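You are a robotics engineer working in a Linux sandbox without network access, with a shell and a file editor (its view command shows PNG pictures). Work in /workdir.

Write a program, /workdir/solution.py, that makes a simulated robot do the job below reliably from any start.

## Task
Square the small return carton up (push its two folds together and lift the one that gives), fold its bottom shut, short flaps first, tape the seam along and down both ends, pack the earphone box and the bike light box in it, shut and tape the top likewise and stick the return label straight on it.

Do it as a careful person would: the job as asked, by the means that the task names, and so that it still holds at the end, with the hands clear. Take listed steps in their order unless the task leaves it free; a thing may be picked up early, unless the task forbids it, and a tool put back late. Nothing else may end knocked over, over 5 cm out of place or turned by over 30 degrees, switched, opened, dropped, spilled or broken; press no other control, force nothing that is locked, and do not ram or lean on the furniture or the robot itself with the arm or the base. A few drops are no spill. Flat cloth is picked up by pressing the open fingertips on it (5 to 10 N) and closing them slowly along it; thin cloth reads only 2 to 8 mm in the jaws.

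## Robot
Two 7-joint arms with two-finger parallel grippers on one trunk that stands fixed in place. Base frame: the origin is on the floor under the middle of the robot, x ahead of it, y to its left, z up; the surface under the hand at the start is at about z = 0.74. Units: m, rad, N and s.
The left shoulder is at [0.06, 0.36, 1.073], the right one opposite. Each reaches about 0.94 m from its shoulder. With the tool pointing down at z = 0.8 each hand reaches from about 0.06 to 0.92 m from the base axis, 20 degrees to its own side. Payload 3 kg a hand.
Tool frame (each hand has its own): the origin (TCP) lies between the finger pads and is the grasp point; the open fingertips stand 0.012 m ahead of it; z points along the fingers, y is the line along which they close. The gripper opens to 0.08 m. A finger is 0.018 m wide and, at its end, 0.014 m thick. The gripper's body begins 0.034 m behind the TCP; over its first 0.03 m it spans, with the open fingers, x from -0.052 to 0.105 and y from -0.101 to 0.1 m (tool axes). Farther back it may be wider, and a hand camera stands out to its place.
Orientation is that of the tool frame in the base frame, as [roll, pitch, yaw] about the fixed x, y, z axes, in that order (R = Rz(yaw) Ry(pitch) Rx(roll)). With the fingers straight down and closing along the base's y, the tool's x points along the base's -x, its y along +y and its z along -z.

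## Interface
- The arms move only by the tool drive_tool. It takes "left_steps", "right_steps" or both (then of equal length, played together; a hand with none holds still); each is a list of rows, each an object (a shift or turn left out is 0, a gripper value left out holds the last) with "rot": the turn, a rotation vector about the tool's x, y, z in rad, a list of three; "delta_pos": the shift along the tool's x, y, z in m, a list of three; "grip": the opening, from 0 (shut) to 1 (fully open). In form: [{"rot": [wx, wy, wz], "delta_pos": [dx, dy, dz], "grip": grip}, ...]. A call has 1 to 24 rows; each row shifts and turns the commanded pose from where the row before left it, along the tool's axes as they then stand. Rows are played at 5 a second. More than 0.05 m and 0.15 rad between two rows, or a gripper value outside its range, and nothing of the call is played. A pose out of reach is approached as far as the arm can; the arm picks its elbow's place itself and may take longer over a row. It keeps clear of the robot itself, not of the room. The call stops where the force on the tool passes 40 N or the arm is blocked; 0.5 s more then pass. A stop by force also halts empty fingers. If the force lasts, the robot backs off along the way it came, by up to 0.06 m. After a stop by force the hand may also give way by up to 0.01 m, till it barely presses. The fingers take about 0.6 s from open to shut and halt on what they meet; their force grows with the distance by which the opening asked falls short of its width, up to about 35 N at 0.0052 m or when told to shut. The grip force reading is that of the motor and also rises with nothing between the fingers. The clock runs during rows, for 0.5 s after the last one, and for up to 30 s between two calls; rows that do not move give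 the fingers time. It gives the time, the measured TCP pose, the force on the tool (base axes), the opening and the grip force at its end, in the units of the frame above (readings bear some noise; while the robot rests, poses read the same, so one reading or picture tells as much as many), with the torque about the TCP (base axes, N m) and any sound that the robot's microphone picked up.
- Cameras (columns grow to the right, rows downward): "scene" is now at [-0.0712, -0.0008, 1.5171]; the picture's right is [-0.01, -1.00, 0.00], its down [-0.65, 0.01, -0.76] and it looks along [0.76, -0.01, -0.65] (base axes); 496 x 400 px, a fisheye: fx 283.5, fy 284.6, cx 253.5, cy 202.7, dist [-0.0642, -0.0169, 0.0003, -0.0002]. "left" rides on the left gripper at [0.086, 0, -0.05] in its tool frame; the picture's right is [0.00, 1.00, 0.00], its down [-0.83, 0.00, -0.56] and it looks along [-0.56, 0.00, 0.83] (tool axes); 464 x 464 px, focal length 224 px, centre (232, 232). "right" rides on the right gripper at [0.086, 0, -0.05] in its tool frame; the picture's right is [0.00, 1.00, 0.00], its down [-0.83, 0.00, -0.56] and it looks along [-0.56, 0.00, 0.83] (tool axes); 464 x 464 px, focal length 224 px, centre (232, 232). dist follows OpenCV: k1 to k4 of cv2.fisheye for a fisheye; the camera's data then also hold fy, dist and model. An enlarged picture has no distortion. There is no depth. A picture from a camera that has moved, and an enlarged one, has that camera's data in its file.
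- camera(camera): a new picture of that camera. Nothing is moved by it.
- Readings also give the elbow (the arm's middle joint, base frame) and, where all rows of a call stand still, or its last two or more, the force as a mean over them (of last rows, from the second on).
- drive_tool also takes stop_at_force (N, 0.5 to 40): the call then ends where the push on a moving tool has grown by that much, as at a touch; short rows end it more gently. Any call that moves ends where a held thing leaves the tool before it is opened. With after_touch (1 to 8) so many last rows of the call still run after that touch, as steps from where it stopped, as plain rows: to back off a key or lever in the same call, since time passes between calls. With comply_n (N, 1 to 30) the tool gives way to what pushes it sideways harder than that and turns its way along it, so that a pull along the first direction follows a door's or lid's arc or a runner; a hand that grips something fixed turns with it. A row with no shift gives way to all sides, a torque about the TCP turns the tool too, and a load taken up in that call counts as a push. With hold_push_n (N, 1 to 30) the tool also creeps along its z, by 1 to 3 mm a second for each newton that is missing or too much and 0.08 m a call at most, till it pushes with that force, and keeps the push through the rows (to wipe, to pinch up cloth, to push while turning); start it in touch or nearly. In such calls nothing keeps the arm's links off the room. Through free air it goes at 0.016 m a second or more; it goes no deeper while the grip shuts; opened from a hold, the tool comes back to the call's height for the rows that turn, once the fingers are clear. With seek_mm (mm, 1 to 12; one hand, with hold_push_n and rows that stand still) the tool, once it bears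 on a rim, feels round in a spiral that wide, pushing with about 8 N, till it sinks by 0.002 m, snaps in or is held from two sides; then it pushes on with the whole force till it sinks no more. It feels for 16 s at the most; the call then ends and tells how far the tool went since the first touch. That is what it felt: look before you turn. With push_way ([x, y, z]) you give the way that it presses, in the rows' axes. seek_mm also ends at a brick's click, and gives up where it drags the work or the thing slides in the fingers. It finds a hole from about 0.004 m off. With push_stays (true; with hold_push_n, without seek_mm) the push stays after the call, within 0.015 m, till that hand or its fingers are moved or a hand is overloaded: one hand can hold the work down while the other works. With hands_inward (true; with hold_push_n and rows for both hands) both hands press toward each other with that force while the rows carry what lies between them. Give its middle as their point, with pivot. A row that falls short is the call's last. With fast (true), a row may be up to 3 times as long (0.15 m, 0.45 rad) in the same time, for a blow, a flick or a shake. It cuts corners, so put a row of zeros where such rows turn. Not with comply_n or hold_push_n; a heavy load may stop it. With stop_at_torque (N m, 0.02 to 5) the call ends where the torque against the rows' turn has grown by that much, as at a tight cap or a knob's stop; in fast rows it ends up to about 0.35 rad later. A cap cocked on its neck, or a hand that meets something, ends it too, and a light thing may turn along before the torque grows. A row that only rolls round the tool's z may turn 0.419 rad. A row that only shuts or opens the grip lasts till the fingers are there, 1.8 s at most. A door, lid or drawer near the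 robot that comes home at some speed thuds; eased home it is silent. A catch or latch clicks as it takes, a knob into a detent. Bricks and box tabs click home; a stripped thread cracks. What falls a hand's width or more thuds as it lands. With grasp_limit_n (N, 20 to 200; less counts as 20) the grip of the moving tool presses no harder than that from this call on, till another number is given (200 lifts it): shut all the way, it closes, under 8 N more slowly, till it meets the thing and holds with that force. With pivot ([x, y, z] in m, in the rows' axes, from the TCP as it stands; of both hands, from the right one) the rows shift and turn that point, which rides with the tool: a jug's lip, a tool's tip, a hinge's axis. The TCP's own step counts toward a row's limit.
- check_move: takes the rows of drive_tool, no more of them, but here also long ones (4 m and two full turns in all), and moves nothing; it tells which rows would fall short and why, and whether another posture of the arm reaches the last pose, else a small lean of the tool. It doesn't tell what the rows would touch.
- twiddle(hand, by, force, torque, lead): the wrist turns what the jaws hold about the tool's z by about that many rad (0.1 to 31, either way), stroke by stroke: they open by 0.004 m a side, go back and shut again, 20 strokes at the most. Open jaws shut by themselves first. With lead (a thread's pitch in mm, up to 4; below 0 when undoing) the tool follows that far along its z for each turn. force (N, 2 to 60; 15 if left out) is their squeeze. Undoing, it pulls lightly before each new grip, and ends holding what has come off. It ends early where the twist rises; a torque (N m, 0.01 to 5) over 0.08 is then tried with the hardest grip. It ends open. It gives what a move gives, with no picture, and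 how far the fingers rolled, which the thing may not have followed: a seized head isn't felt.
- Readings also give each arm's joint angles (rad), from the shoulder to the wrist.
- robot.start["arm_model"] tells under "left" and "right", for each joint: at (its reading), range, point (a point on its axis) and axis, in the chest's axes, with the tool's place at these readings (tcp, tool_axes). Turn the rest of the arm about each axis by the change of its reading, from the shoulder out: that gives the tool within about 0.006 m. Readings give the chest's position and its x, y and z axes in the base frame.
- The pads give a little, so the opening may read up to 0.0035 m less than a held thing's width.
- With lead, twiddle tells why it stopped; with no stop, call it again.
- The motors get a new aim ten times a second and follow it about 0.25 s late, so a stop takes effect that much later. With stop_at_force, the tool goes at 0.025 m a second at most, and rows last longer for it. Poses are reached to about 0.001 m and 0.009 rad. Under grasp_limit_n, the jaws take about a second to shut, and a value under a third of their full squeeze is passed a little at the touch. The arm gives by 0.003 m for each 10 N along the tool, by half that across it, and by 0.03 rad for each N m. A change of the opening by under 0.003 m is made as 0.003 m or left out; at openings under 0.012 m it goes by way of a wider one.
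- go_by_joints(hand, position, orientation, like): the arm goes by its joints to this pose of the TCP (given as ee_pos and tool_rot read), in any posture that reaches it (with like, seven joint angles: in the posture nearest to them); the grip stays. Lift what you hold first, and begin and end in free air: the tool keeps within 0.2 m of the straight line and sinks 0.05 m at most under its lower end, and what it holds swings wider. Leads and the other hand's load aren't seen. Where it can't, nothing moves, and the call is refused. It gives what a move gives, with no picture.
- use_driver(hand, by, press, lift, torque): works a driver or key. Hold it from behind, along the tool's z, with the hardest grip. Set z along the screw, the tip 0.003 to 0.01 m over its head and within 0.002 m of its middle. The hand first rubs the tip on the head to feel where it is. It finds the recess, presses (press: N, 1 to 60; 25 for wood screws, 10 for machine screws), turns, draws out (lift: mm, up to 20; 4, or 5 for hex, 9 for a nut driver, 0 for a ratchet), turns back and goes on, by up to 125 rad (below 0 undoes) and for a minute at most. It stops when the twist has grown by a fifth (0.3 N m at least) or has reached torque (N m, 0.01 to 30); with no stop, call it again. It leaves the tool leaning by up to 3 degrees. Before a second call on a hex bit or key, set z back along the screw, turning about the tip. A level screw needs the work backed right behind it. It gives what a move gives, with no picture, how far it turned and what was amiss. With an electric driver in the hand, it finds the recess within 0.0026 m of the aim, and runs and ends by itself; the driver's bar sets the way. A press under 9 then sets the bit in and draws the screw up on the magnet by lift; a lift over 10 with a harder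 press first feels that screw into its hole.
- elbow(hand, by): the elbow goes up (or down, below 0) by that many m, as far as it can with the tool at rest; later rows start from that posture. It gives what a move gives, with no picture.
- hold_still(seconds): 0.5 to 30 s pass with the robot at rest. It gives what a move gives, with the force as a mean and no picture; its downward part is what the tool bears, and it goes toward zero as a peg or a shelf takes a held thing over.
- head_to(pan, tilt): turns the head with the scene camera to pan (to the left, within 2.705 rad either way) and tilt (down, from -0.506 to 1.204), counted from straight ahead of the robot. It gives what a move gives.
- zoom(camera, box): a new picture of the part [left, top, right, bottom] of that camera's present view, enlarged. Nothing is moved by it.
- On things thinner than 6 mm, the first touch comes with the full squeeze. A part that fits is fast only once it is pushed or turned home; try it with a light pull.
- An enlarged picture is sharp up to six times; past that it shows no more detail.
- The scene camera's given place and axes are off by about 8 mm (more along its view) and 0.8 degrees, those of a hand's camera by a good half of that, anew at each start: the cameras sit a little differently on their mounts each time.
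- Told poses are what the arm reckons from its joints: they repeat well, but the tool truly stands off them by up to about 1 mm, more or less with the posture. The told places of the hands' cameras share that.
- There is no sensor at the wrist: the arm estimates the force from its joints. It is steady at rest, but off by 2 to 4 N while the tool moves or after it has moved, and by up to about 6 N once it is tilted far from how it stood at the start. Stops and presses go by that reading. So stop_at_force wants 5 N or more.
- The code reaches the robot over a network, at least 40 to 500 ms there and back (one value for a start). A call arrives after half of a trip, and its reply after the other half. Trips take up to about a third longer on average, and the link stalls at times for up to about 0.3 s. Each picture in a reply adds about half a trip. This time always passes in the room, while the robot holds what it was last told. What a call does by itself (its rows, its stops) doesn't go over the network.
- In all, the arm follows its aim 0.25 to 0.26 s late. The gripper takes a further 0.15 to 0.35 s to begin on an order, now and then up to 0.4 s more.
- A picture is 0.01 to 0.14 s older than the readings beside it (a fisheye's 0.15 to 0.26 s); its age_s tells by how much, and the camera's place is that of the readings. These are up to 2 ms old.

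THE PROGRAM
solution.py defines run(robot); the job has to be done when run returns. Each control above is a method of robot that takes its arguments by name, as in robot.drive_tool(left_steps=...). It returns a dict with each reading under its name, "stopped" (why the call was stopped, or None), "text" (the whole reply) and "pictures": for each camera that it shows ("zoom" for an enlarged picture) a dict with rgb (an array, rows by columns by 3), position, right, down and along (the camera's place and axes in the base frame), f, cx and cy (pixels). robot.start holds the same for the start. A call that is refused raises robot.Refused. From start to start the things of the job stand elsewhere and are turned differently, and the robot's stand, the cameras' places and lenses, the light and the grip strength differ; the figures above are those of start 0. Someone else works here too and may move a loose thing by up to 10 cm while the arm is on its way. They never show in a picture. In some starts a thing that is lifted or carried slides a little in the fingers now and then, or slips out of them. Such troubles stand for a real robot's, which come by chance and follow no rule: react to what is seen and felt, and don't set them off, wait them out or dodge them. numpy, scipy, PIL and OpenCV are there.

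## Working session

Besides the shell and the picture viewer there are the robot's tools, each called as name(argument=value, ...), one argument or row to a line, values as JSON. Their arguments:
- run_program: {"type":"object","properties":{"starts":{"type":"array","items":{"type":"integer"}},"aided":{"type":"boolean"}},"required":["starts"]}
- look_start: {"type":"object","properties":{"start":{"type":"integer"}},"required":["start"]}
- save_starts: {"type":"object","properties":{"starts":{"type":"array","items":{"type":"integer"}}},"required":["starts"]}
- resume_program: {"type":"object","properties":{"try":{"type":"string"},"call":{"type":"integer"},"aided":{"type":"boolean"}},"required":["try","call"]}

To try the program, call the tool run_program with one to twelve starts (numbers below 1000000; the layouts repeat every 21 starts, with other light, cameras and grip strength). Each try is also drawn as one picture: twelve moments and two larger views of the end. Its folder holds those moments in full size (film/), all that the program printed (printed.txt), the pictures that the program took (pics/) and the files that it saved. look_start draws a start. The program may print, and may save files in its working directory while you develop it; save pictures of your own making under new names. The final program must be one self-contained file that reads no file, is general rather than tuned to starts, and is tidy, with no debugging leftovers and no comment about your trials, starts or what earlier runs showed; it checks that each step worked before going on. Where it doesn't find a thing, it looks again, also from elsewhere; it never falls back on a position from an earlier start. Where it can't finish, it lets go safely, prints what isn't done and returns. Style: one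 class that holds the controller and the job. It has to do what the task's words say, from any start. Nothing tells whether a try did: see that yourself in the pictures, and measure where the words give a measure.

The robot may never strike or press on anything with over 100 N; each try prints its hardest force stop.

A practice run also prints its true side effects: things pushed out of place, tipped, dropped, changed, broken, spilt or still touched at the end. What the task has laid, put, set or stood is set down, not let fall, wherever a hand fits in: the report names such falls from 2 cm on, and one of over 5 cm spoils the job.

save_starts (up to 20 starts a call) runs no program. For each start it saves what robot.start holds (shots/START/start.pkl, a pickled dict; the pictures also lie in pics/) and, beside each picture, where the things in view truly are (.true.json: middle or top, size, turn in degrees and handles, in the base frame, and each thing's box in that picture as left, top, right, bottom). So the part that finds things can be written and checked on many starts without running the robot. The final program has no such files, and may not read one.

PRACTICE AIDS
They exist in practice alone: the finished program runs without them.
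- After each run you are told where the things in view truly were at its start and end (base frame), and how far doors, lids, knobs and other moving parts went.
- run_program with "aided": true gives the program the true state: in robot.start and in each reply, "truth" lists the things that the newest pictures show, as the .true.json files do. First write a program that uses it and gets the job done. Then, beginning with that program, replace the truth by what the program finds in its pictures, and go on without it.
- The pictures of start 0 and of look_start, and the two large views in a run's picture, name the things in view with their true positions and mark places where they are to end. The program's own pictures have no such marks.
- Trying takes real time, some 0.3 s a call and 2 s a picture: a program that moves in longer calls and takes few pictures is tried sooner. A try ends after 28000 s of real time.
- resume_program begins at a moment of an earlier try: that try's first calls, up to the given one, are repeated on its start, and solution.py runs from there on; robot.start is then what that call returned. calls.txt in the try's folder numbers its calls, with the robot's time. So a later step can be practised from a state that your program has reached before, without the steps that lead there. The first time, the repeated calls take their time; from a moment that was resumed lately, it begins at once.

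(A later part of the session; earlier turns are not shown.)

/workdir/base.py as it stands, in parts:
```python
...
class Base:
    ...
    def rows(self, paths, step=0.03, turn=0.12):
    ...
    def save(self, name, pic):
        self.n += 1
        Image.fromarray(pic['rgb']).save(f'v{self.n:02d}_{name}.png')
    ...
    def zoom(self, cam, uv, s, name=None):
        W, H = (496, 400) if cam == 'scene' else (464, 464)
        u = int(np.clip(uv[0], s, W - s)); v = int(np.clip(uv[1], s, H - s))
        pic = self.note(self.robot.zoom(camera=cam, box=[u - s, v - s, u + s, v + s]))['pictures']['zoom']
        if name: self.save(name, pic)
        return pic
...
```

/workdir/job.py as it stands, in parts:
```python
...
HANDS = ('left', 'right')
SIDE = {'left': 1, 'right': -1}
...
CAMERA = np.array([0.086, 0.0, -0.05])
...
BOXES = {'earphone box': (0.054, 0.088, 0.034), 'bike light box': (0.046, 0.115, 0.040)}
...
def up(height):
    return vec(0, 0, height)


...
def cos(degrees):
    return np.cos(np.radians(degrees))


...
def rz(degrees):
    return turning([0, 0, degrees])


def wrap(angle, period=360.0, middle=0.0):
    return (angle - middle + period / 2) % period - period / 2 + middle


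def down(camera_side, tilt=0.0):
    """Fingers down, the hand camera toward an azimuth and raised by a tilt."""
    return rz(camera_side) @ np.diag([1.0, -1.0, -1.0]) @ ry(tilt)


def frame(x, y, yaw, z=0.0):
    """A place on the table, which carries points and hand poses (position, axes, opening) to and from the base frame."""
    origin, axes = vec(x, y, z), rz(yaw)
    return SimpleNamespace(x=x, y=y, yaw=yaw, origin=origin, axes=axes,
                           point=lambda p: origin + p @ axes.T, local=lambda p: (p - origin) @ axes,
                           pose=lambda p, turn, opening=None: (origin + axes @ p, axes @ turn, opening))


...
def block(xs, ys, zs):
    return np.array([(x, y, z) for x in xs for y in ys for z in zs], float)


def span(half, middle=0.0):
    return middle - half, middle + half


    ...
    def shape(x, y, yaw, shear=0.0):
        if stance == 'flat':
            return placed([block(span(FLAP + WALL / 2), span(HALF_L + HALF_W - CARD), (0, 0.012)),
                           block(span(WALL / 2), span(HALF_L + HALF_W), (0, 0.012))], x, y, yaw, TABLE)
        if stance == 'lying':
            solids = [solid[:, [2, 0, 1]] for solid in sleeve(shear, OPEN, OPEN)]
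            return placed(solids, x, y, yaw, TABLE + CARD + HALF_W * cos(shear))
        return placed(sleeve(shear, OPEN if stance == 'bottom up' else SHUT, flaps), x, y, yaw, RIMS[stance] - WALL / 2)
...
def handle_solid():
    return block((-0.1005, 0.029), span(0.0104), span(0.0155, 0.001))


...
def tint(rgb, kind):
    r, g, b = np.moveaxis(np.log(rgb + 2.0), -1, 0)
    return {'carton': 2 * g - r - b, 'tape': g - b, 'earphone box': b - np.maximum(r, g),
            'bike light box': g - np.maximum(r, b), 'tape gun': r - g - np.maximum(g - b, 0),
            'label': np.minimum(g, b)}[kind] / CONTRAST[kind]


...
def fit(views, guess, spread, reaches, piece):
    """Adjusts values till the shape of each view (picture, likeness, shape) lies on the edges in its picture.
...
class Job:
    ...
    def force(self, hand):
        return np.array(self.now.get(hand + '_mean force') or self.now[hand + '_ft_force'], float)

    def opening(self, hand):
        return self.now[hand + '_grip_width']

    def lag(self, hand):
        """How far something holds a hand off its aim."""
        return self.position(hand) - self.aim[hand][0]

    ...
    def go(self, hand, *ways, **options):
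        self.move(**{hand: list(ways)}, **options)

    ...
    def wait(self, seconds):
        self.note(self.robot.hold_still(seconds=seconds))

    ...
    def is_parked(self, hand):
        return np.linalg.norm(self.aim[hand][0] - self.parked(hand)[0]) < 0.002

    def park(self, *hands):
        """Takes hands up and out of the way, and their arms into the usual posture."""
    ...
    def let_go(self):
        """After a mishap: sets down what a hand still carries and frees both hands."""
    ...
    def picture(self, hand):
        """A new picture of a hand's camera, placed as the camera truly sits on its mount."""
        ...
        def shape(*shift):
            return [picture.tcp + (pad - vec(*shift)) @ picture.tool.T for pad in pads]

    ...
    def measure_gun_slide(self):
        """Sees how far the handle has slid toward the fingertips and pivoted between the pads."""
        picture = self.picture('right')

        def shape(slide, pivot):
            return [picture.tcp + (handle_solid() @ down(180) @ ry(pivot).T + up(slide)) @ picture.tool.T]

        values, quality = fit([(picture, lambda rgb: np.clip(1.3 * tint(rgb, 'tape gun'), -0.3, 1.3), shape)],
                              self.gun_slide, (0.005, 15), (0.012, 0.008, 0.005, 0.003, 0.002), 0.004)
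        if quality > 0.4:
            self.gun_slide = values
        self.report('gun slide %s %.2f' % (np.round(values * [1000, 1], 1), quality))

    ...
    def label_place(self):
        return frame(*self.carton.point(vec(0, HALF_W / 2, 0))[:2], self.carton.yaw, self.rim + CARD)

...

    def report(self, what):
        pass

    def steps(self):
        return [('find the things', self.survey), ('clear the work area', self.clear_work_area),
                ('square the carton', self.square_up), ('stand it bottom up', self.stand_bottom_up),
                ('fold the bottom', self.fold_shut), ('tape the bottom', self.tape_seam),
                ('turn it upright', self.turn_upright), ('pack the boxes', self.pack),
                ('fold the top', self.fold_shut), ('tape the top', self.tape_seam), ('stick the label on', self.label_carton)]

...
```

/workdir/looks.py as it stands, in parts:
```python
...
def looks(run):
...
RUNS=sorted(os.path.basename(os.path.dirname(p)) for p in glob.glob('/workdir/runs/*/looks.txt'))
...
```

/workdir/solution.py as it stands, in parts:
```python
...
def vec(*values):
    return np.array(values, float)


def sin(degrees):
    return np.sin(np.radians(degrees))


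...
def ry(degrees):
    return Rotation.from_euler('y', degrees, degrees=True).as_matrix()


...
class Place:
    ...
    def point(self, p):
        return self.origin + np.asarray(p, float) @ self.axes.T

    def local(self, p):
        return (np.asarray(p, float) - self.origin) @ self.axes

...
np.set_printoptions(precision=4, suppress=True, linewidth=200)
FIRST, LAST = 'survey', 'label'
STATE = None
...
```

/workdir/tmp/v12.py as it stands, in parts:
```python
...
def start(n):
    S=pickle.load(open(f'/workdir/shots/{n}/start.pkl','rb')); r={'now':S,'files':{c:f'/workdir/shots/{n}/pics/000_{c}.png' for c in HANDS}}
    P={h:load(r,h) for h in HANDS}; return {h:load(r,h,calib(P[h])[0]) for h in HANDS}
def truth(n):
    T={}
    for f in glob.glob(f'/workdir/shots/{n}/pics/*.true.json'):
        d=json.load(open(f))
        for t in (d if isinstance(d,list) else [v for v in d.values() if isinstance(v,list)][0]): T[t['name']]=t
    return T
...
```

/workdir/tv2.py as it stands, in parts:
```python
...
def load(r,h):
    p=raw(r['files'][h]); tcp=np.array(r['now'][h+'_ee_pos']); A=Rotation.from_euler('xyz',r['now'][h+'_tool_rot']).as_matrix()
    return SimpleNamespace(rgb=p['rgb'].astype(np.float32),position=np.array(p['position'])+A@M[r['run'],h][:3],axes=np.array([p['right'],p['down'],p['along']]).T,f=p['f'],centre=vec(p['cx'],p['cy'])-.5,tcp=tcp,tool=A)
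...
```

```bash
cd /workdir && cat dev.py mk2.py lg.sh el.sh; cat tmp/w3.py; cat tv2.py
```

```text
import pickle, traceback, time
from PIL import Image
np.set_printoptions(precision=4, suppress=True, linewidth=200)
FIRST, LAST = 'survey', 'short1'
STATE = None


class Spy:
    def __init__(self, robot, dev): self._r, self._d, self.start, self.Refused = robot, dev, robot.start, robot.Refused
    def __getattr__(self, name):
        f = getattr(self._r, name)
        def call(**kw):
            d = self._d; r = f(**kw); d.calls += 1
            for t in r.get('truth') or []:
                d.truth[t['name'].replace('small return carton ', '').replace('small return ', '')] = dict(t, call=d.calls)
            print('###', d.calls, name, {k: (v if not k.endswith('steps') else len(v)) for k, v in kw.items()}, '\n', r['text'][:1500], file=d.text, flush=True)
            if 'right_elbow' in r: d.elbow = min(d.elbow, r['right_elbow'][1])
            for l in r['text'].split('\n'):
                if 'reach' in l or 'stopped' in l or 'thud' in l or 'left the' in l: d.log('   !!', d.calls, l[:260])
            return r
        return call


class Dev(Job):
    def __init__(self, robot):
        self.calls, self.truth, self.elbow, self.out = 0, {}, 0, open('log.txt', 'w'); self.text = open('text.txt', 'w')
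        super().__init__(Spy(robot, self))
        for t in robot.start.get('truth') or []: self.truth[t['name'].replace('small return carton ', '').replace('small return ', '')] = dict(t, call=0)
    def log(self, *a): print(*a, file=self.out, flush=True)
    def seen(self, cams=('scene',)):
        c = self.calls
        for cam in cams: self.pic = self.robot.camera(camera=cam)['pictures'][cam]
        return {k: t for k, t in self.truth.items() if t['call'] > c}
    def hunt(self, ok, cams=('scene', 'left', 'right')):
        c = self.calls
        for cam in cams + ('z1', 'z2', 'z3'):
            if cam[0] == 'z': self.robot.zoom(camera='scene', box={'z1': [170, 130, 340, 290], 'z2': [100, 150, 260, 290], 'z3': [280, 160, 420, 290]}[cam])
            else: self.robot.camera(camera=cam)
            T = {k: t for k, t in self.truth.items() if t['call'] > c}
            if ok(T): return T
        return T
    def true_carton(self, T):
        c = self.carton; rows = []; yaws = []
        for k, t in T.items():
            if k.endswith('flap'):
                p = c.local(t['pivot'])[:2]
                N = [vec(0, .075), vec(0, -.075)] if k.split()[0] in ('front', 'back') else [vec(.11, 0), vec(-.11, 0)]
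                n = min(N, key=lambda n: np.linalg.norm(n - p)); rows.append((n, p))
                yaws.append((k.split()[0] in ('front', 'back'), wrap(np.degrees(np.arctan2(t['axis'][1], t['axis'][0])) - c.yaw, 90)))
        if not rows: return None
        th = np.mean([y for l, y in yaws if l] or [y for l, y in yaws]); R = rz(th)[:2, :2]
        d = np.mean([p - R @ n for n, p in rows], 0)
        o = c.point(vec(*d, 0)); return Place(o[0], o[1], c.yaw + th)
    def report(self, what, look=True):
        s = f"[{self.now['clock']:.0f} #{self.calls}] {what}:"
        A = self.carton.axes if self.carton is not None and self.carton.yaw > -60 else np.eye(3)
        for h in HANDS:
            s += f" {h[0]} e{((self.position(h) - self.aim[h][0]) @ A * 1000).round(1)} F{(self.force(h) @ A).round(0)} w{self.opening(h) * 1000:.1f}"
        if self.opening('right') > 0.018 and self.now['right_finger_force'] > 10: s += f" T{(np.array(self.now['right_torque']) @ self.axes('right')).round(2)}"
        if look:
            T = self.seen()
            s += ' | ' + ' '.join(f"{k[0]}{k.split()[1][0]}={t['now']:g}" for k, t in sorted(T.items()) if 'now' in t and abs(t['now']) > 2.5 and k not in ('back wall', 'right wall'))
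            if self.carton is not None and self.carton.yaw > -60:
                c = self.true_carton(T)
                if c: s += f" | d{(self.carton.local(c.origin)[:2] * 1000).round(1)} {c.yaw - self.carton.yaw:.1f}"
            if 'label' in what and 'return label' in T: t = T['return label']; s += f" L{t['centre']} {t['yaw']} {t['tilt']} {t['foot_top_z']}"
            if 'inside' in T: s += f" in{T['inside'].get('top')}"
            if 'ack' in what or 'nside' in what or 'stag' in what: s += str([(T[k]['centre'], T[k]['yaw'], T[k]['tilt']) for k in BOXES if k in T])
        self.log(s)
    def snap(self, name, cam='right', box=None):
        r = self.robot.zoom(camera=cam, box=box) if box else self.robot.camera(camera=cam)
        p = list(r['pictures'].values())[0]; self.shots = getattr(self, 'shots', 0) + 1
        Image.fromarray(np.asarray(p['rgb'], np.uint8)).save(f'v{self.shots:02d}_{name}.png')
    def place(self, name, turn=0):
        t = self.truth[name]; return Place(t['centre'][0], t['centre'][1], t['yaw'] + turn)
    def find_things(self):
        self.log(sorted(self.hunt(lambda T: all(k in T for k in list(BOXES) + ['red tape gun']))))
        for n in BOXES: self.boxes[n] = self.place(n, 90)
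        self.gun = self.place('red tape gun'); self.find_label()
    def find_box(self, name): self.hunt(lambda T: name in T); self.boxes[name] = self.place(name, 90)
    def find_label(self): self.label = self.place('return label', 90); self.label.origin[2] = FEEDER
    def find_gun(self): self.gun = self.place('red tape gun')
    def find_flat(self):
        self.hunt(lambda T: 'left wall' in T or 'back wall' in T); t = max((self.truth[k] for k in ('left wall', 'back wall')), key=lambda t: t['call'])
        yaw = np.degrees(np.arctan2(-t['axis'][1], -t['axis'][0])); c = vec(*t['centre'][:2], 0) - rz(yaw) @ vec(0, 0.11 if 'left' in t['name'] else -0.075, 0)
        self.flat = Place(c[0], c[1], yaw); self.log('flat', c, yaw)
    def find_tube(self):
        self.hunt(lambda T: 'back wall' in T); t = self.truth['back wall']; self.log('tube', t['centre'], t['axis'], t['now'], self.carton.origin)
        self.carton = Place(t['centre'][0], t['centre'][1], -90)
    def find_carton(self):
        c = self.true_carton(self.hunt(lambda T: sum(k.endswith('flap') for k in T) >= 2)) or self.carton
        self.log('carton', c.origin, round(c.yaw, 1), 'moved', (self.carton.local(c.origin)[:2] * 1000).round(1)); self.carton = c
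    def run(self):
        names = [n for n, _ in self.steps()]
        if FIRST != 'survey':
            st = pickle.loads(STATE)
            for k in ('flat', 'carton', 'gun', 'label'): setattr(self, k, st[k] and Place(*st[k]))
            self.boxes = {n: Place(*v) for n, v in st['boxes'].items()}
            self.truth = dict(st['truth'], **self.truth)
            self.rim, self.long_flaps, self.front = st['rim'], st['long_flaps'], st.get('front', 1); self.calls = st['calls']
            self.aim = {h: (np.array(p), np.array(R)) for h, (p, R) in st['aim'].items()}
            self.wait(0.5)
        f = lambda p: p and (float(p.origin[0]), float(p.origin[1]), float(p.yaw))
        for n, step in self.steps()[names.index(FIRST):names.index(LAST) + 1]:
            self.log('=====', n, 'call', self.calls, 'clock', self.now['clock']); self.elbow = 0
            try: step()
            except Exception as e:
                self.log(traceback.format_exc()[-700:]); print('FAILED in', n, repr(e)[:200]); self.report('failed'); return
            self.wait(0.5)
            self.log('elbow', self.elbow, [np.round(self.now[h + '_joint angles'], 2) for h in HANDS])
            st = dict({k: f(getattr(self, k)) for k in ('flat', 'carton', 'gun', 'label')}, boxes={k: f(v) for k, v in self.boxes.items()}, truth={k: dict(t, call=0) for k, t in self.truth.items() if 'carton' not in t['name']}, rim=self.rim, front=self.front, long_flaps=self.long_flaps, calls=self.calls, aim={h: (p.tolist(), R.tolist()) for h, (p, R) in self.aim.items()})
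            pickle.dump(st, open(f'after_{n}.pkl', 'wb'))
        self.report('end')


def run(robot):
    Dev(robot).run()
import sys, pickle, re
first, last = sys.argv[1:3]
s = open('job.py').read() + open('dev.py').read().replace("FIRST, LAST = 'survey', 'short1'", f"FIRST, LAST = {first!r}, {last!r}")
if len(sys.argv) > 3:
    b = open(sys.argv[3], 'rb').read(); s = s.replace('STATE = None', 'STATE = %r' % b); print('resume at call', pickle.loads(b)['calls'])
import os
if os.environ.get('X'): s += open('x.py').read()
open('solution.py', 'w').write(s); compile(s, 'solution.py', 'exec')
#!/bin/bash
# lg.sh RUN_DIR FROM_STEP
sed -n "/= $2/,\$p" runs/$1/log.txt | grep -v "^  File\|^    [a-z~]\|^     \|not listed\|^Traceback\|^$" | sed -E 's/ +/ /g; s/\[ /[/g; s/ \]/]/g; s/\. / /g; s/\.\]/]/g; s/array//g' | cut -c1-${3:-200}
#!/bin/bash
# el.sh RUN FROM TO [hand]
H=${4:-right}
awk -v a=$2 -v b=$3 -v H=$H '/^###/{c=$2;k=$3;seen=0} $0~H"_ee_pos"{p=$2$3$4} $0~H"_joint"{j=$3$4$5$6$7$8$9} $0~H"_elbow"{if(c>=a&&c<=b&&j!=lj){print c,substr(k,1,5),p,"el",$2$3$4,j};lj=j}' runs/$1/text.txt
import sys; sys.path.insert(0,'/workdir')
from tv2 import *
np.set_printoptions(precision=1)
for run in RUNS:
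  for r in looks(run):
    if r['tag']!='over': continue
    p=load(r,'right')
    def sh(dz,pv): return [p.tcp+(handle_solid()@down(180)@ry(pv).T+vec(0,0,dz))@p.tool.T]
    v,q=fit([(p,lambda c:np.clip(1.3*tint(c,'tape gun'),-.3,1.3),sh)],[0,0],[.005,15],(.012,.008,.005,.003,.002),.004)
    print(run[9:],v*vec(1e3,1),round(v[0]*1e3+191*sin(v[1]),1),round(q,2),end='; ')
# offline harness for the new structure, on run-060 pictures
import sys; sys.path.insert(0,'/workdir')
from looks import *
import importlib, pickle, time
src=sys.modules.get('job') or importlib.import_module('p1' if not os.path.exists('/workdir/p2.py') else 'job')
globals().update({k:v for k,v in vars(src).items() if not k.startswith('__')})
np.set_printoptions(precision=1,suppress=True,linewidth=200)
M=pickle.load(open('/workdir/tmp/mounts.pkl','rb'))
def load(r,h):
    p=raw(r['files'][h]); tcp=np.array(r['now'][h+'_ee_pos']); A=Rotation.from_euler('xyz',r['now'][h+'_tool_rot']).as_matrix()
    return SimpleNamespace(rgb=p['rgb'].astype(np.float32),position=np.array(p['position'])+A@M[r['run'],h][:3],axes=np.array([p['right'],p['down'],p['along']]).T,f=p['f'],centre=vec(p['cx'],p['cy'])-.5,tcp=tcp,tool=A)
def nominal(r):
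    s=r['tag'].split()[1]
    return {'short1':OPEN,'long1':(0,0,69,69),'spread':OPEN,'pack':SPREAD,'short2':SPREAD,'long2':(-28,-28,69,69),'turn':SHUT,'label':SHUT}.get(s,FOLDED)
def draw(p,solids,box=None,k=2):
    im=cv2.resize(p.rgb,None,fx=k,fy=k,interpolation=cv2.INTER_CUBIC); im=(255*(np.clip(im,0,255)/255.)**.7).astype(np.uint8)
    w,n,c=outline(p,solids,.003); uv=(project(p,w@np.vstack(solids))+.5)*k-.5
    for u,v in uv: cv2.circle(im,(int(round(u)),int(round(v))),0,(0,255,255),-1)
    return im if box is None else im[box[1]*k:box[3]*k,box[0]*k:box[2]*k]
```

```bash
cd /workdir && cat > tmp/w3.py <<'EOF'
import sys; sys.path.insert(0,'/workdir')
from tv2 import *
np.set_printoptions(precision=1)
def H(a,b,hw=0.0104): return block((a, b), span(hw), span(0.0155, 0.001))
for name,(a,b),k,free in (('free',(-0.1005,0.029),1.1/.45,True),('free1.3',(-0.1005,0.029),1.3,True),('fixed',(-0.1005,0.029),1.1/.45,False),('short',(-0.1005,0.022),1.1/.45,False),('short2',(-0.095,0.029),1.1/.45,False)):
  print('\n==',name)
  for run in RUNS:
    for r in looks(run):
      if r['tag']!='over': continue
      p=load(r,'right')
      def sh(dz,pv,dx=0): return [p.tcp+(H(a,b)@down(180)@ry(pv).T+vec(dx,0,dz))@p.tool.T]
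      v,q=fit([(p,lambda c:np.clip(k*tint(c,'tape gun'),-.3,1.3),sh)],[0,0,0][:2+free],[.005,15,.01][:2+free],(.012,.008,.005,.003,.002),.004)
      print(run[9:],v*vec(1e3,1,1e3)[:2+free],round(v[0]*1e3+191*sin(v[1]),1),round(q,2),end='; ')
EOF
python3 tmp/w3.py; cat tmp/g1.py | head -40; grep -n "sheet" -A8 tv2.py | head -20
```

```text
== free
0 [ 0.2 -0.4 -5.7] -1.1 0.93; 0 [  1.5  -0.8 -11.1] -1.3 0.89; 13 [  0.9   0.7 -11.9] 3.1 0.91; 16 [ 0.8 -1.4 -8.6] -4.0 1.0; 16 [ 1.7 -1.7 -9.2] -3.9 0.93; 16 [ 1.6 -1.1 -8.6] -1.9 1.0; 2 [  1.1   0.6 -12.3] 3.1 0.92; 2 [ 1.  -0.3 -7.5] -0.0 1.0; 4 [ 3.7 -0.9 -8.3] 0.7 0.92; 4 [  6.    0.1 -11. ] 6.5 0.92; 4 [  4.1  -1.2 -14.1] 0.0 0.89; 6 [ 2.6 -0.1 -5.6] 2.2 0.97; 6 [  2.2  -0.  -10. ] 2.2 0.92; 6 [ 2.2 -0.2 -9.6] 1.7 0.91; 6 [ 3.7  0.3 -8.3] 4.8 0.93; 9 [ 0.9  0.4 -4.1] 2.2 1.0; 9 [ 15.1 -11.2 -14.5] -22.0 0.97; 
== free1.3
0 [ 1.  -0.2 -8. ] 0.3 0.76; 0 [  2.2  -0.7 -10.3] 0.0 0.73; 13 [  0.7   0.2 -10.5] 1.4 0.82; 16 [ 1.2 -1.1 -9.3] -2.6 0.86; 16 [  2.3  -1.1 -11.3] -1.5 0.73; 16 [  2.2  -0.7 -10.2] -0.1 0.77; 2 [ 0.2  0.1 -8.5] 0.4 0.77; 2 [ 0.8 -0.5 -6.2] -0.9 0.82; 4 [ 3.7 -0.9 -8.5] 0.6 0.92; 4 [  6.    0.1 -11.3] 6.5 0.92; 4 [  4.2  -1.2 -14.2] 0.0 0.89; 6 [ 2.8 -0.2 -5.9] 2.2 0.78; 6 [ 2.1 -0.3 -9.6] 1.1 0.89; 6 [ 2.2 -0.3 -8.5] 1.1 0.88; 6 [ 3.7 -0.2 -6.6] 3.1 0.84; 9 [ 1.2  0.5 -5.4] 3.0 0.87; 9 [ 15.4 -11.7 -14.4] -23.5 0.99; 
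== fixed
0 [-0.7 -1.9] -7.0 1.0; 0 [-0.9 -3.9] -13.7 0.87; 13 [-0.6 -1.3] -5.1 0.94; 16 [-1.1 -3.2] -11.6 0.95; 16 [-0.4 -3.7] -12.7 0.89; 16 [-0.2 -2.9] -10.0 0.97; 2 [-0.4 -2.9] -10.1 0.97; 2 [ 0.7 -1. ] -2.7 0.95; 4 [ 2.3 -2.4] -5.8 0.98; 4 [ 3.3 -2.2] -3.9 0.95; 4 [ 1.2 -3.9] -11.9 0.95; 6 [ 1.7 -1.5] -3.3 0.94; 6 [ 1.3 -1.6] -4.0 0.91; 6 [ 1.3 -1.7] -4.3 0.93; 6 [ 2.8 -1.8] -3.3 0.96; 9 [ 0.4 -0.3] -0.7 0.99; 9 [ 11.2 -18.9] -50.7 0.78; 
== short
0 [-2.3 -3.6] -14.1 0.97; 0 [-2.3 -4.8] -18.3 0.82; 13 [-0.9 -1.6] -6.1 0.88; 16 [ 0.9 -1.5] -4.2 0.92; 16 [-0.7 -3.9] -13.6 0.84; 16 [-2.1 -4.4] -16.6 0.9; 2 [-0.6 -3. ] -10.5 0.94; 2 [ 0.9 -0.5] -0.8 0.94; 4 [ 2.2 -2.4] -5.8 0.92; 4 [ 1.2 -3.6] -10.8 0.89; 4 [ 2.3 -3.1] -8.0 0.92; 6 [ 2.1 -1. ] -1.2 0.91; 6 [ 1.  -1.8] -5.1 0.92; 6 [ 1.7 -1.2] -2.3 0.92; 6 [ 1.5 -3. ] -8.4 0.94; 9 [-0.5 -1.8] -6.5 0.92; 9 [  6.6 -23. ] -68.2 0.71; 
== short2
0 [-0.7 -1.8] -6.8 0.93; 0 [-0.9 -3.8] -13.7 0.79; 13 [-0.6 -1.3] -4.9 0.99; 16 [-1.  -3.2] -11.6 0.95; 16 [-0.4 -3.7] -12.8 0.89; 16 [-0.2 -3. ] -10.0 0.97; 2 [-0.3 -2.9] -10.1 0.98; 2 [ 0.7 -1.1] -3.0 0.95; 4 [ 2.2 -2.5] -6.3 0.97; 4 [ 3.3 -2.1] -3.7 0.94; 4 [ 1.4 -3.9] -11.5 0.95; 6 [ 1.7 -1.4] -3.1 0.97; 6 [ 1.3 -1.6] -3.9 0.93; 6 [ 1.4 -1.6] -4.1 0.96; 6 [ 2.9 -1.7] -2.8 0.99; 9 [ 0.4 -0.3] -0.4 0.93; 9 [ 11.2 -19.1] -51.3 0.82; import sys; sys.path.insert(0,'/workdir/tmp')
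from hand import *
import pickle
LAY=pickle.load(open('/workdir/tmp/layouts.pkl','rb'))
J=Job.__new__(Job)
for n,L in LAY.items():
    lab=Place(*L['label']); gun=Place(*L['gun'])
    F=lab.point(np.vstack([boxpts(span_,( -.059,.059),(.74,.815)) for span_ in [(.033-.06,.033+.06)]]+[boxpts((-.05,.05),(-.033,.033),(.815,.816))]))
    T=cKDTree(F); out=[]
    for d in (0,.01,.02,.025):
        J.gun=Place(*gun.point(vec(0,d,0))[:2],gun.yaw)
        poses=[J.gun_grip()[:2]]+J.gun_raising(); H=hand(.022); g=[]
        for p,A in poses:
            W=world(H,p,A); l=lab.local(W); ins=(abs(l[:,0]-.033)<.06)&(abs(l[:,1])<.059)&(W[:,2]<.815)
            g.append(-(0.815-W[ins,2]).max() if ins.any() else T.query(W)[0].min())
        out.append('%3.0f@%d'%(min(g)*1e3,np.argmin(g)))
    cor=gun.local(lab.point(np.array([(x,y,0) for x in (-.027,.093) for y in (-.059,.059)])))
    print(n,np.round(L['gun'],3),out,'simple %.0f'%((-.017-.102-cor[:,1].max())*1e3))
```

```bash
cd /workdir && mv p1.py p2.py old/ && sed -i "s/^src=.*/src=importlib.import_module('job')/" tv2.py && python3 - <<'EOF'
s=open('job.py').read()
old=s[s.index("        def shape(slide, pivot):"):s.index("        self.report('gun slide")]
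new='''        def shape(slide, pivot, along):
            return [picture.tcp + (handle_solid() @ down(180) @ ry(pivot).T + vec(along, 0, slide)) @ picture.tool.T]

        values, quality = fit([(picture, lambda rgb: np.clip(2.4 * tint(rgb, 'tape gun'), -0.3, 1.3), shape)],
                              (*self.gun_slide, -0.008), (0.005, 15, 0.01), (0.012, 0.008, 0.005, 0.003, 0.002), 0.004)
        if quality > 0.4:
            self.gun_slide = values[:2]
'''
s=s.replace(old,new).replace("np.round(values * [1000, 1], 1), quality))","np.round(values * [1000, 1, 1000], 1), quality))")
open('job.py','w').write(s)
EOF
ls runs | tail -12; ls runs/060_start0 | head -30; sed -n 1,40p runs/060_start0/log.txt | cut -c1-220; python3 - <<'EOF'
import pickle
s=pickle.load(open('/workdir/shots/0/start.pkl','rb'))
print(s.keys())
import json,glob
for t in json.load(open(glob.glob('/workdir/shots/0/pics/*scene.true.json')[0])) if 1 else []:
    print(t)
EOF
```

```text
059_start1
059_start3
059_start4
059_start6
060_start0
060_start13
060_start16
060_start18
060_start2
060_start4
060_start6
060_start9
after_long1.pkl
after_long2.pkl
after_pack.pkl
after_prepare.pkl
after_short1.pkl
after_short2.pkl
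after_spread.pkl
after_square.pkl
after_stand.pkl
after_survey.pkl
after_tape1.pkl
after_tape2.pkl
after_turn.pkl
calls.txt
film
film.png
log.txt
looks.txt
pics
printed.txt
solution.py
text.txt
v01_label_laid.png
v02_label_laid.png
===== survey call 0 clock 0.0
['bike light box', 'carton', 'earphone box', 'inside', 'return label']
elbow -0.383 [array([ 0.11, -0.36,  0.02,  2.22,  0.01,  1.28,  0.13]), array([ 0.31, -0.37, -0.15,  2.22, -0.06,  1.28,  0.18])]
===== prepare call 15 clock 11.0
[41 #31] staged earphone box: l e[-0.1  0.4  0.7] F[1. 0. 0.] w80.0 r e[ 0.   0.4 -0.1] F[ 1. -0.  0.] w80.0 |  in[0.643, -0.01, 0.818][([0.63, 0.445, 0.757], -180.0, 0), ([0.826, 0.199, 0.76], 5.0, 0)]
[69 #47] staged bike light box: l e[-0.8  0.3 -0.1] F[-1. -0.  0.] w80.0 r e[0.  0.2 0. ] F[ 0. -0.  1.] w80.0 |  in[0.643, -0.01, 0.818][([0.63, 0.445, 0.757], -180.0, 0), ([0.759, 0.445, 0.76], 0.0, 0)]
flat [ 0.7015 -0.0715  0.    ] 14.452428251092979
flat [ 0.7015 -0.0715  0.    ] 14.452428251092979
[89 #66] pressing: l e[-0.6 -0.   5. ] F[-3.  2.  9.] w0.0 r e[ 0.6 -0.   7.6] F[-6. -1. 15.] w0.0
elbow -0.383 [array([ 0.34,  0.6 , -0.02,  1.91,  0.02,  0.64, -1.26]), array([ 0.54,  0.66, -0.13,  1.8 ,  0.12,  0.69, -1.22])]
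===== square call 69 clock 96.9
flat [0.6589 0.033  0.    ] -0.5729386976834859
flat [0.6589 0.033  0.    ] -0.5729386976834859
[125 #85] squeezed: l e[0.1 8.8 0.8] F[ 0. 18.  1.] w54.6 r e[ 1.8 -8.3 -0.1] F[  1. -16.   2.] w54.6
[128 #86] opened to 18: l e[-0.7  5.8  0.3] F[ 0. 10. -1.] w54.6 r e[ 1.2 -5.9 -0.1] F[ -1. -11.   2.] w54.6
[131 #87] opened to 51: l e[-0.6  0.7  1. ] F[ 0.  4. -2.] w54.6 r e[ 0.3 -1.3  0. ] F[ 0. -4.  1.] w54.6
[135 #88] opened to 84: l e[-0.2  0.4  0.9] F[-0.  2. -1.] w54.6 r e[ 0.2 -0.3 -0.4] F[ 0. -2.  2.] w54.6
[137 #89] pinned: l e[-0.4  0.5  1.1] F[-0.  2. -0.] w54.6 r e[0.7 0.5 3.8] F[-3. -2.  7.] w54.6
[144 #91] alone: l e[-0.3  0.5  1.1] F[ 1.  1. -0.] w54.6 r e[ 0.6 -0.3  3.8] F[ 0. -2.  6.] w54.6
[148 #92] overbent: l e[0.1 0.5 1. ] F[ 1.  0. -0.] w54.6 r e[ 0.5 -0.   3.1] F[-1. -2.  6.] w54.6 | lw=135 in[0.617, 0.106, 0.818]
[175 #97] squared: l e[-0.   0.6  0.2] F[ 2. -0. -0.] w54.6 r e[ 0.3  0.6 -0.7] F[ 1.  0. -1.] w54.6 | lw=92.6 in[0.616, 0.1, 0.818]
elbow -0.397 [array([-0.45, -0.42,  0.5 ,  2.22,  0.21,  1.3 , -0.04]), array([ 0.68,  0.4 , -0.19,  1.67,  0.08,  1.08, -1.11])]
===== stand call 99 clock 176.9
tube [0.658, 0.107, 0.895] [-1.0, 0.0, 0.0] 87.4 [0.6589 0.108  0.    ]
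[204 #116] pinched: l e[0.1 0.2 0. ] F[ 1.  1. -0.] w79.6 r e[ 0.2 -0.2 -0.2] F[-1.  3.  3.] w3.1 | lw=92.6
[215 #119] carried: l e[0.2 0.2 0. ] F[1. 1. 0.] w79.6 r e[ 0.1  0.9 -0.2] F[ 0. -0. -0.] w3.1 | lw=87.1 in[0.647, -0.002, 0.923]
elbow -0.4099 [array([ 0.03, -0.3 ,  0.14,  2.36,  0.29,  0.88, -0.87]), array([ 0.31, -0.37, -0.16,  2.22, -0.06,  1.28,  0.18])]
===== short1 call 126 clock 228.1
carton [ 0.6447 -0.0002  0.    ] -18.1 moved [4.6 1.2]
carton [ 0.6441 -0.0003  0.    ] -18.1 moved [-0.6 -0.3]
[250 #140] trued: l e[0.8 0.1 0.7] F[ 0. -0. -1.] w3.1 r e[-0.1  0.1  0.5] F[1. 1. 0.] w3.1 | lw=88.6 | d[-0.1 -4.7] 2.4 in[0.644, -0.005, 0.906]
[255 #143] beside: l e[-0.1 -0.1  0.8] F[-0.  1.  0.] w12.1 r e[-0.4 -0.4  0.9] F[-0. -0.  2.] w12.5
[259 #144] short flaps pushed: l e[-1. -0.  0.] F[-7.  1.  3.] w78.8 r e[ 1.6 -1.4  1.3] F[ 7. -0.  3.] w79.2 | lb=43.4 lw=87.1 rb=43.2 | d[ 0.3 -5.1] 1.8 in[0.646, -0.006, 0.906]
[262 #146] short flaps level: l e[4.  0.4 6.5] F[ 6.  1. 13.] w80.0 r e[-2.8  1.1  7.8] F[-4. -1. 13.] w80.0 | lb=79.6 lw=87.2 rb=78.9 | d[ 0.5 -4.2] 1.8 in[0.647, -0.005, 0.906]
[265 #148] short flaps in: l e[2.9 0.3 4.1] F[3. 2. 9.] w80.0 r e[-1.2  0.7  5.3] F[-2. -0.  9.] w80.0 | lb=117.5 lw=87.4 rb=114.9 | d[ 0.7 -4.2] 1.8 in[0.646, -0.006, 0.906]
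[273 #150] short flaps held: l e[2.6 0.2 3.1] F[3. 2. 8.] w80.0 r e[-1.1  0.5  4.5] F[-1.  0.  9.] w80.0 | lb=119.5 lw=87.4 rb=117.5 | d[ 0.7 -4.2] 1.8 in[0.646, -0.006, 0.906]
[277 #153] short flaps free: l e[0.9 0.  0. ] F[ 1. -1. -2.] w79.6 r e[-0.2 -0.3 -0.2] F[0. 0. 0.] w80.0 | lb=71.1 lw=87.5 rb=69.8 | d[ 0.6 -4.5] 1.8 in[0.646, -0.006, 0.906]
elbow -0.3871 [array([ 0.03, -0.37,  0.09,  2.23,  0.03,  1.27,  0.11]), array([ 0.33, -0.37, -0.17,  2.23, -0.06,  1.28,  0.19])]
===== long1 call 156 clock 281.7
carton [ 0.6432 -0.0047  0.    ] -16.3 moved [ 0.6 -4.5]
dict_keys(['stopped', 'text', 'clock', 'left_ee_pos', 'left_tool_rot', 'left_ft_force', 'left_torque', 'left_grip_width', 'left_finger_force', 'left_joint angles', 'left_elbow', 'right_ee_pos', 'right_tool_rot', 'right_ft_force', 'right_torque', 'right_grip_width', 'right_finger_force', 'right_joint angles', 'right_elbow', 'chest position', 'chest axes', 'head pan, tilt', 'pictures', 'arm_model'])
time_s
things
```

```bash
cd /workdir && cp dev.py old/dev_old.py && cat > dev.py <<'EOF'


import pickle, traceback, time
from PIL import Image
np.set_printoptions(precision=4, suppress=True, linewidth=200)
FIRST, LAST = 'survey', 'label'
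STATE = None
NAMES = ['survey', 'clear', 'square', 'stand', 'fold1', 'tape1', 'turn', 'pack', 'fold2', 'tape2', 'label']


def short_name(t):
    return t['name'].replace('small return carton ', '').replace('small return ', '')


class Spy:
    def __init__(self, robot, dev): self._r, self._d, self.start, self.Refused = robot, dev, robot.start, robot.Refused
    def __getattr__(self, name):
        f = getattr(self._r, name)
        def call(**kw):
            d = self._d
            try: r = f(**kw)
            except self.Refused as e:
                d.log('   !! refused', name, str(e)[:200]); raise
            d.calls += 1
            for t in r.get('truth') or []: d.truth[short_name(t)] = dict(t, call=d.calls)
            print('###', d.calls, name, {k: (v if not k.endswith('steps') else len(v)) for k, v in kw.items()}, '\n', r['text'][:1500], file=d.text, flush=True)
            if 'right_elbow' in r: d.elbow = min(d.elbow, (r['right_elbow'][1], d.calls))
            for l in r['text'].split('\n'):
                if 'reach' in l or 'stopped' in l or 'thud' in l or 'left the' in l: d.log('   !!', d.calls, l[:260])
            return r
        return call


class Dev(Job):
    def __init__(self, robot):
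        self.calls, self.truth, self.elbow, self.out = 0, {}, (0, 0), open('log.txt', 'w'); self.text = open('text.txt', 'w')
        self.kept = []
        super().__init__(Spy(robot, self))
        for t in robot.start.get('truth') or []: self.truth[short_name(t)] = dict(t, call=0)
    def log(self, *a): print(*a, file=self.out, flush=True)
    def fresh(self, back): return {k: t for k, t in self.truth.items() if t['call'] > self.calls - back}
    def picture(self, hand):
        p = super().picture(hand)
        self.kept.append(dict({k: v for k, v in vars(p).items() if k != 'rgb'}, call=self.calls, hand=hand, carton=(self.carton.x, self.carton.y, self.carton.yaw), stance=self.stance, flaps=self.flaps))
        Image.fromarray(p.rgb.astype(np.uint8)).save(f'k{self.calls:04d}.png')
        pickle.dump(self.kept, open('kept.pkl', 'wb'))
        return p
    def attempt(self, action, *args):
        self.log(f"  > {action.__name__} {args if args and not hasattr(args[0], 'yaw') else ''} #{self.calls}")
        def wrapped(*a):
            try: action(*a)
            except self.mishaps as m:
                self.log('   !! MISHAP', m, [f.name for f in traceback.extract_tb(m.__traceback__)][1:]); raise
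        return super().attempt(wrapped, *args)
    def true_carton(self, T):
        c = self.carton; rows = []; yaws = []
        for k, t in T.items():
            if k.endswith('flap'):
                p = c.local(np.array(t['pivot']))[:2]
                N = [vec(0, .075), vec(0, -.075)] if k.split()[0] in ('front', 'back') else [vec(.11, 0), vec(-.11, 0)]
                n = min(N, key=lambda n: np.linalg.norm(n - p)); rows.append((n, p))
                yaws.append((k.split()[0] in ('front', 'back'), wrap(np.degrees(np.arctan2(t['axis'][1], t['axis'][0])) - c.yaw, 90)))
        if not rows: return ''
        th = np.mean([y for l, y in yaws if l] or [y for l, y in yaws]); R = rz(th)[:2, :2]
        return f"d{(np.mean([p - R @ n for n, p in rows], 0) * 1000).round(1)} {th:.1f}"
    def report(self, what):
        s = f"[{self.now['clock']:.0f} #{self.calls}] {what}:"
        word = what.split()[0]
        if word == 'see':
            kind = ' '.join(what.split()[1:-2]); name = {'tape gun': 'red tape gun', 'label': 'return label'}.get(kind, kind)
            if kind in self.things:
                e = self.things[kind]; s += f" ({e.x:.3f} {e.y:.3f} {e.yaw:.1f})"; t = self.fresh(1).get(name)
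                if t: s += f" d{((vec(*t['centre'][:2]) - e.origin[:2]) * 1000).round(1)} {wrap(t['yaw'] - e.yaw, 90):.1f} tilt {t.get('tilt')} z {t['centre'][2]}"
        elif word == 'found':
            T = self.fresh(2); c = self.carton
            s += f" ({c.x:.3f} {c.y:.3f} {c.yaw:.1f}) | " + ' '.join(f"{k[0]}{k.split()[1][0]}={t['now']:g}" for k, t in sorted(T.items()) if 'now' in t and abs(t['now']) > 2.5 and k not in ('back wall', 'right wall'))
            if self.stance in ('bottom up', 'upright'): s += ' | ' + self.true_carton(T)
            elif 'back wall' in T: t = T['back wall']; s += f" | back wall {t['centre']} {np.degrees(np.arctan2(-t['axis'][1], -t['axis'][0])):.1f}"
            if self.stance == 'upright': s += ' ' + str([(np.round(c.local(np.array(T[k]['centre'])), 3).tolist(), T[k]['yaw'], T[k]['tilt']) for k in BOXES if k in T and abs(T[k]['centre'][1] - c.y) < .15])
        elif word in ('match', 'pads', 'mounts', 'taped', 'packed') or what.startswith('gun slide'):
            pass
        elif what.startswith('label seen'):
            t = self.fresh(2).get('return label')
            if t: s += f" true {(self.label_place().local(np.array(t['centre'])) * 1000).round(1)} {wrap(t['yaw'] - self.carton.yaw, 90):.1f} tilt {t['tilt']} {t.get('foot_top_z')}"
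        else:
            A = self.carton.axes
            for h in HANDS:
                if not self.is_parked(h): s += f" {h[0]} e{(self.lag(h) @ A * 1000).round(1)} F{(self.force(h) @ A).round(0)} w{self.opening(h) * 1000:.1f}"
            if 'gripped' in what: s += f" grip {self.now['right_finger_force']} {self.now['left_finger_force']}"
            if word == 'label' and what != 'label pressed':
                self.snap(what.replace(' ', '_'), 'scene', [170, 120, 370, 280]); t = self.fresh(1).get('return label')
                if t: s += f" true {(self.label_place().local(np.array(t['centre'])) * 1000).round(1)} {wrap(t['yaw'] - self.carton.yaw, 90):.1f} tilt {t['tilt']} {t.get('foot_top_z')}"
        self.log(s)
    def snap(self, name, cam='right', box=None):
        r = self.robot.zoom(camera=cam, box=box) if box else self.robot.camera(camera=cam)
        p = list(r['pictures'].values())[0]
        Image.fromarray(np.asarray(p['rgb'], np.uint8)).save(f'v{self.calls:04d}_{name}.png')
    def end_views(self):
        self.park(*HANDS)
        for hand in HANDS:
            for side, slant, dist in ((self.carton.yaw + 180 - 35 * SIDE[hand], 55, .33), (self.carton.yaw + 50 * SIDE[hand], 50, .3)):
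                cam = self.carton.point(up(self.rim - 0.03)) + dist * rz(side) @ vec(sin(slant), 0, cos(slant))
                A = down(side, 32 - slant)
                try:
                    self.go(hand, (self.aim[hand][0] * vec(1, 1, 0) + up(1.12),), (cam - A @ CAMERA, A), rest=2, slack=1.0); self.snap('end', hand)
                except self.mishaps as m: self.log('end view', m)
            self.park(hand)
    def run(self):
        f = lambda p: p and (float(p.x), float(p.y), float(p.yaw), float(p.origin[2]))
        plain = ('stance', 'flaps', 'front_is_left', 'gun_line', 'packed', 'taped', 'calls')
        if FIRST != 'survey':
            st = pickle.loads(STATE)
            for k in plain: setattr(self, k, st[k])
            self.carton, self.gun_home = frame(*st['carton']), st['gun_home'] and frame(*st['gun_home'])
            self.things = {n: frame(*v) for n, v in st['things'].items()}
            self.aim = {h: (np.array(p), np.array(R)) for h, (p, R) in st['aim'].items()}
            self.mounts = {h: (np.array(p), np.array(R)) for h, (p, R) in st['mounts'].items()}
            self.wait(0.5)
        for n, (_, step) in list(zip(NAMES, self.steps()))[NAMES.index(FIRST):NAMES.index(LAST) + 1]:
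            self.log('=====', n, 'call', self.calls, 'clock', self.now['clock']); self.elbow = (0, 0)
            try: step()
            except Exception as e:
                self.log(traceback.format_exc()[-900:]); print('FAILED in', n, repr(e)[:200]); self.report('failed'); self.let_go(); return
            self.wait(0.5)
            self.log('elbow', self.elbow)
            st = dict({k: getattr(self, k) for k in plain}, carton=f(self.carton), gun_home=f(self.gun_home), things={k: f(v) for k, v in self.things.items()},
                      aim={h: (p.tolist(), R.tolist()) for h, (p, R) in self.aim.items()}, mounts={h: (p.tolist(), R.tolist()) for h, (p, R) in self.mounts.items()})
            pickle.dump(st, open(f'after_{n}.pkl', 'wb'))
        if LAST == 'label': self.end_views()
        self.log('END', self.now['clock'], time.process_time()); print('DONE up to', LAST)


def run(robot):
    Dev(robot).run()
EOF
cat > mk2.py <<'EOF'
import sys, pickle, re
first, last = sys.argv[1:3]
s = open('job.py').read() + open('dev.py').read().replace("FIRST, LAST = 'survey', 'label'", f"FIRST, LAST = {first!r}, {last!r}")
if len(sys.argv) > 3:
    b = open(sys.argv[3], 'rb').read(); s = s.replace('STATE = None', 'STATE = %r' % b); print('resume at call', pickle.loads(b)['calls'])
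open('solution.py', 'w').write(s); compile(s, 'solution.py', 'exec')
EOF
cat > final.py <<'EOF'
# builds the final solution.py from job.py: strips the report hooks
import re
s = open('job.py').read()
s = s.replace("    def report(self, what):\n        pass\n\n", "")
s = ''.join(l for l in s.splitlines(True) if 'self.report(' not in l)
assert 'report' not in s
open('solution.py', 'w').write(s); compile(s, 'solution.py', 'exec'); print(len(s.splitlines()), 'lines')
EOF
cat > tmp/lint.py <<'EOF'
# crude undefined-name / attribute check
import ast, builtins, sys, symtable
src=open('/workdir/job.py').read(); t=ast.parse(src)
top=symtable.symtable(src,'j','exec'); G={s.get_name() for s in top.get_symbols()}|set(dir(builtins))
def walk(st):
    for s in st.get_symbols():
        if s.is_global() and s.get_name() not in G: print('undefined',s.get_name(),st.get_name())
    for c in st.get_children(): walk(c)
walk(top)
cls=[n for n in t.body if isinstance(n,ast.ClassDef)][0]
A={n.name for n in cls.body if isinstance(n,ast.FunctionDef)}|{n.attr for n in ast.walk(cls) if isinstance(n,ast.Attribute) and isinstance(n.ctx,ast.Store)}
U={n.attr for n in ast.walk(cls) if isinstance(n,ast.Attribute) and isinstance(n.value,ast.Name) and n.value.id=='self' and isinstance(n.ctx,ast.Load)}
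print('missing attrs',U-A,'unused',A-U)
L={n.id for n in ast.walk(t) if isinstance(n,ast.Name) and isinstance(n.ctx,ast.Load)}
print('unused globals',{s.get_name() for s in top.get_symbols()}-L)
print('long lines',[i+1 for i,l in enumerate(src.splitlines()) if len(l)>135 and 'report' not in l])
EOF
python3 tmp/lint.py; python3 mk2.py survey stand
```

```text
missing attrs set() unused {'run', '__init__', 'set_down'}
unused globals {'run'}
long lines [816, 1339]
```

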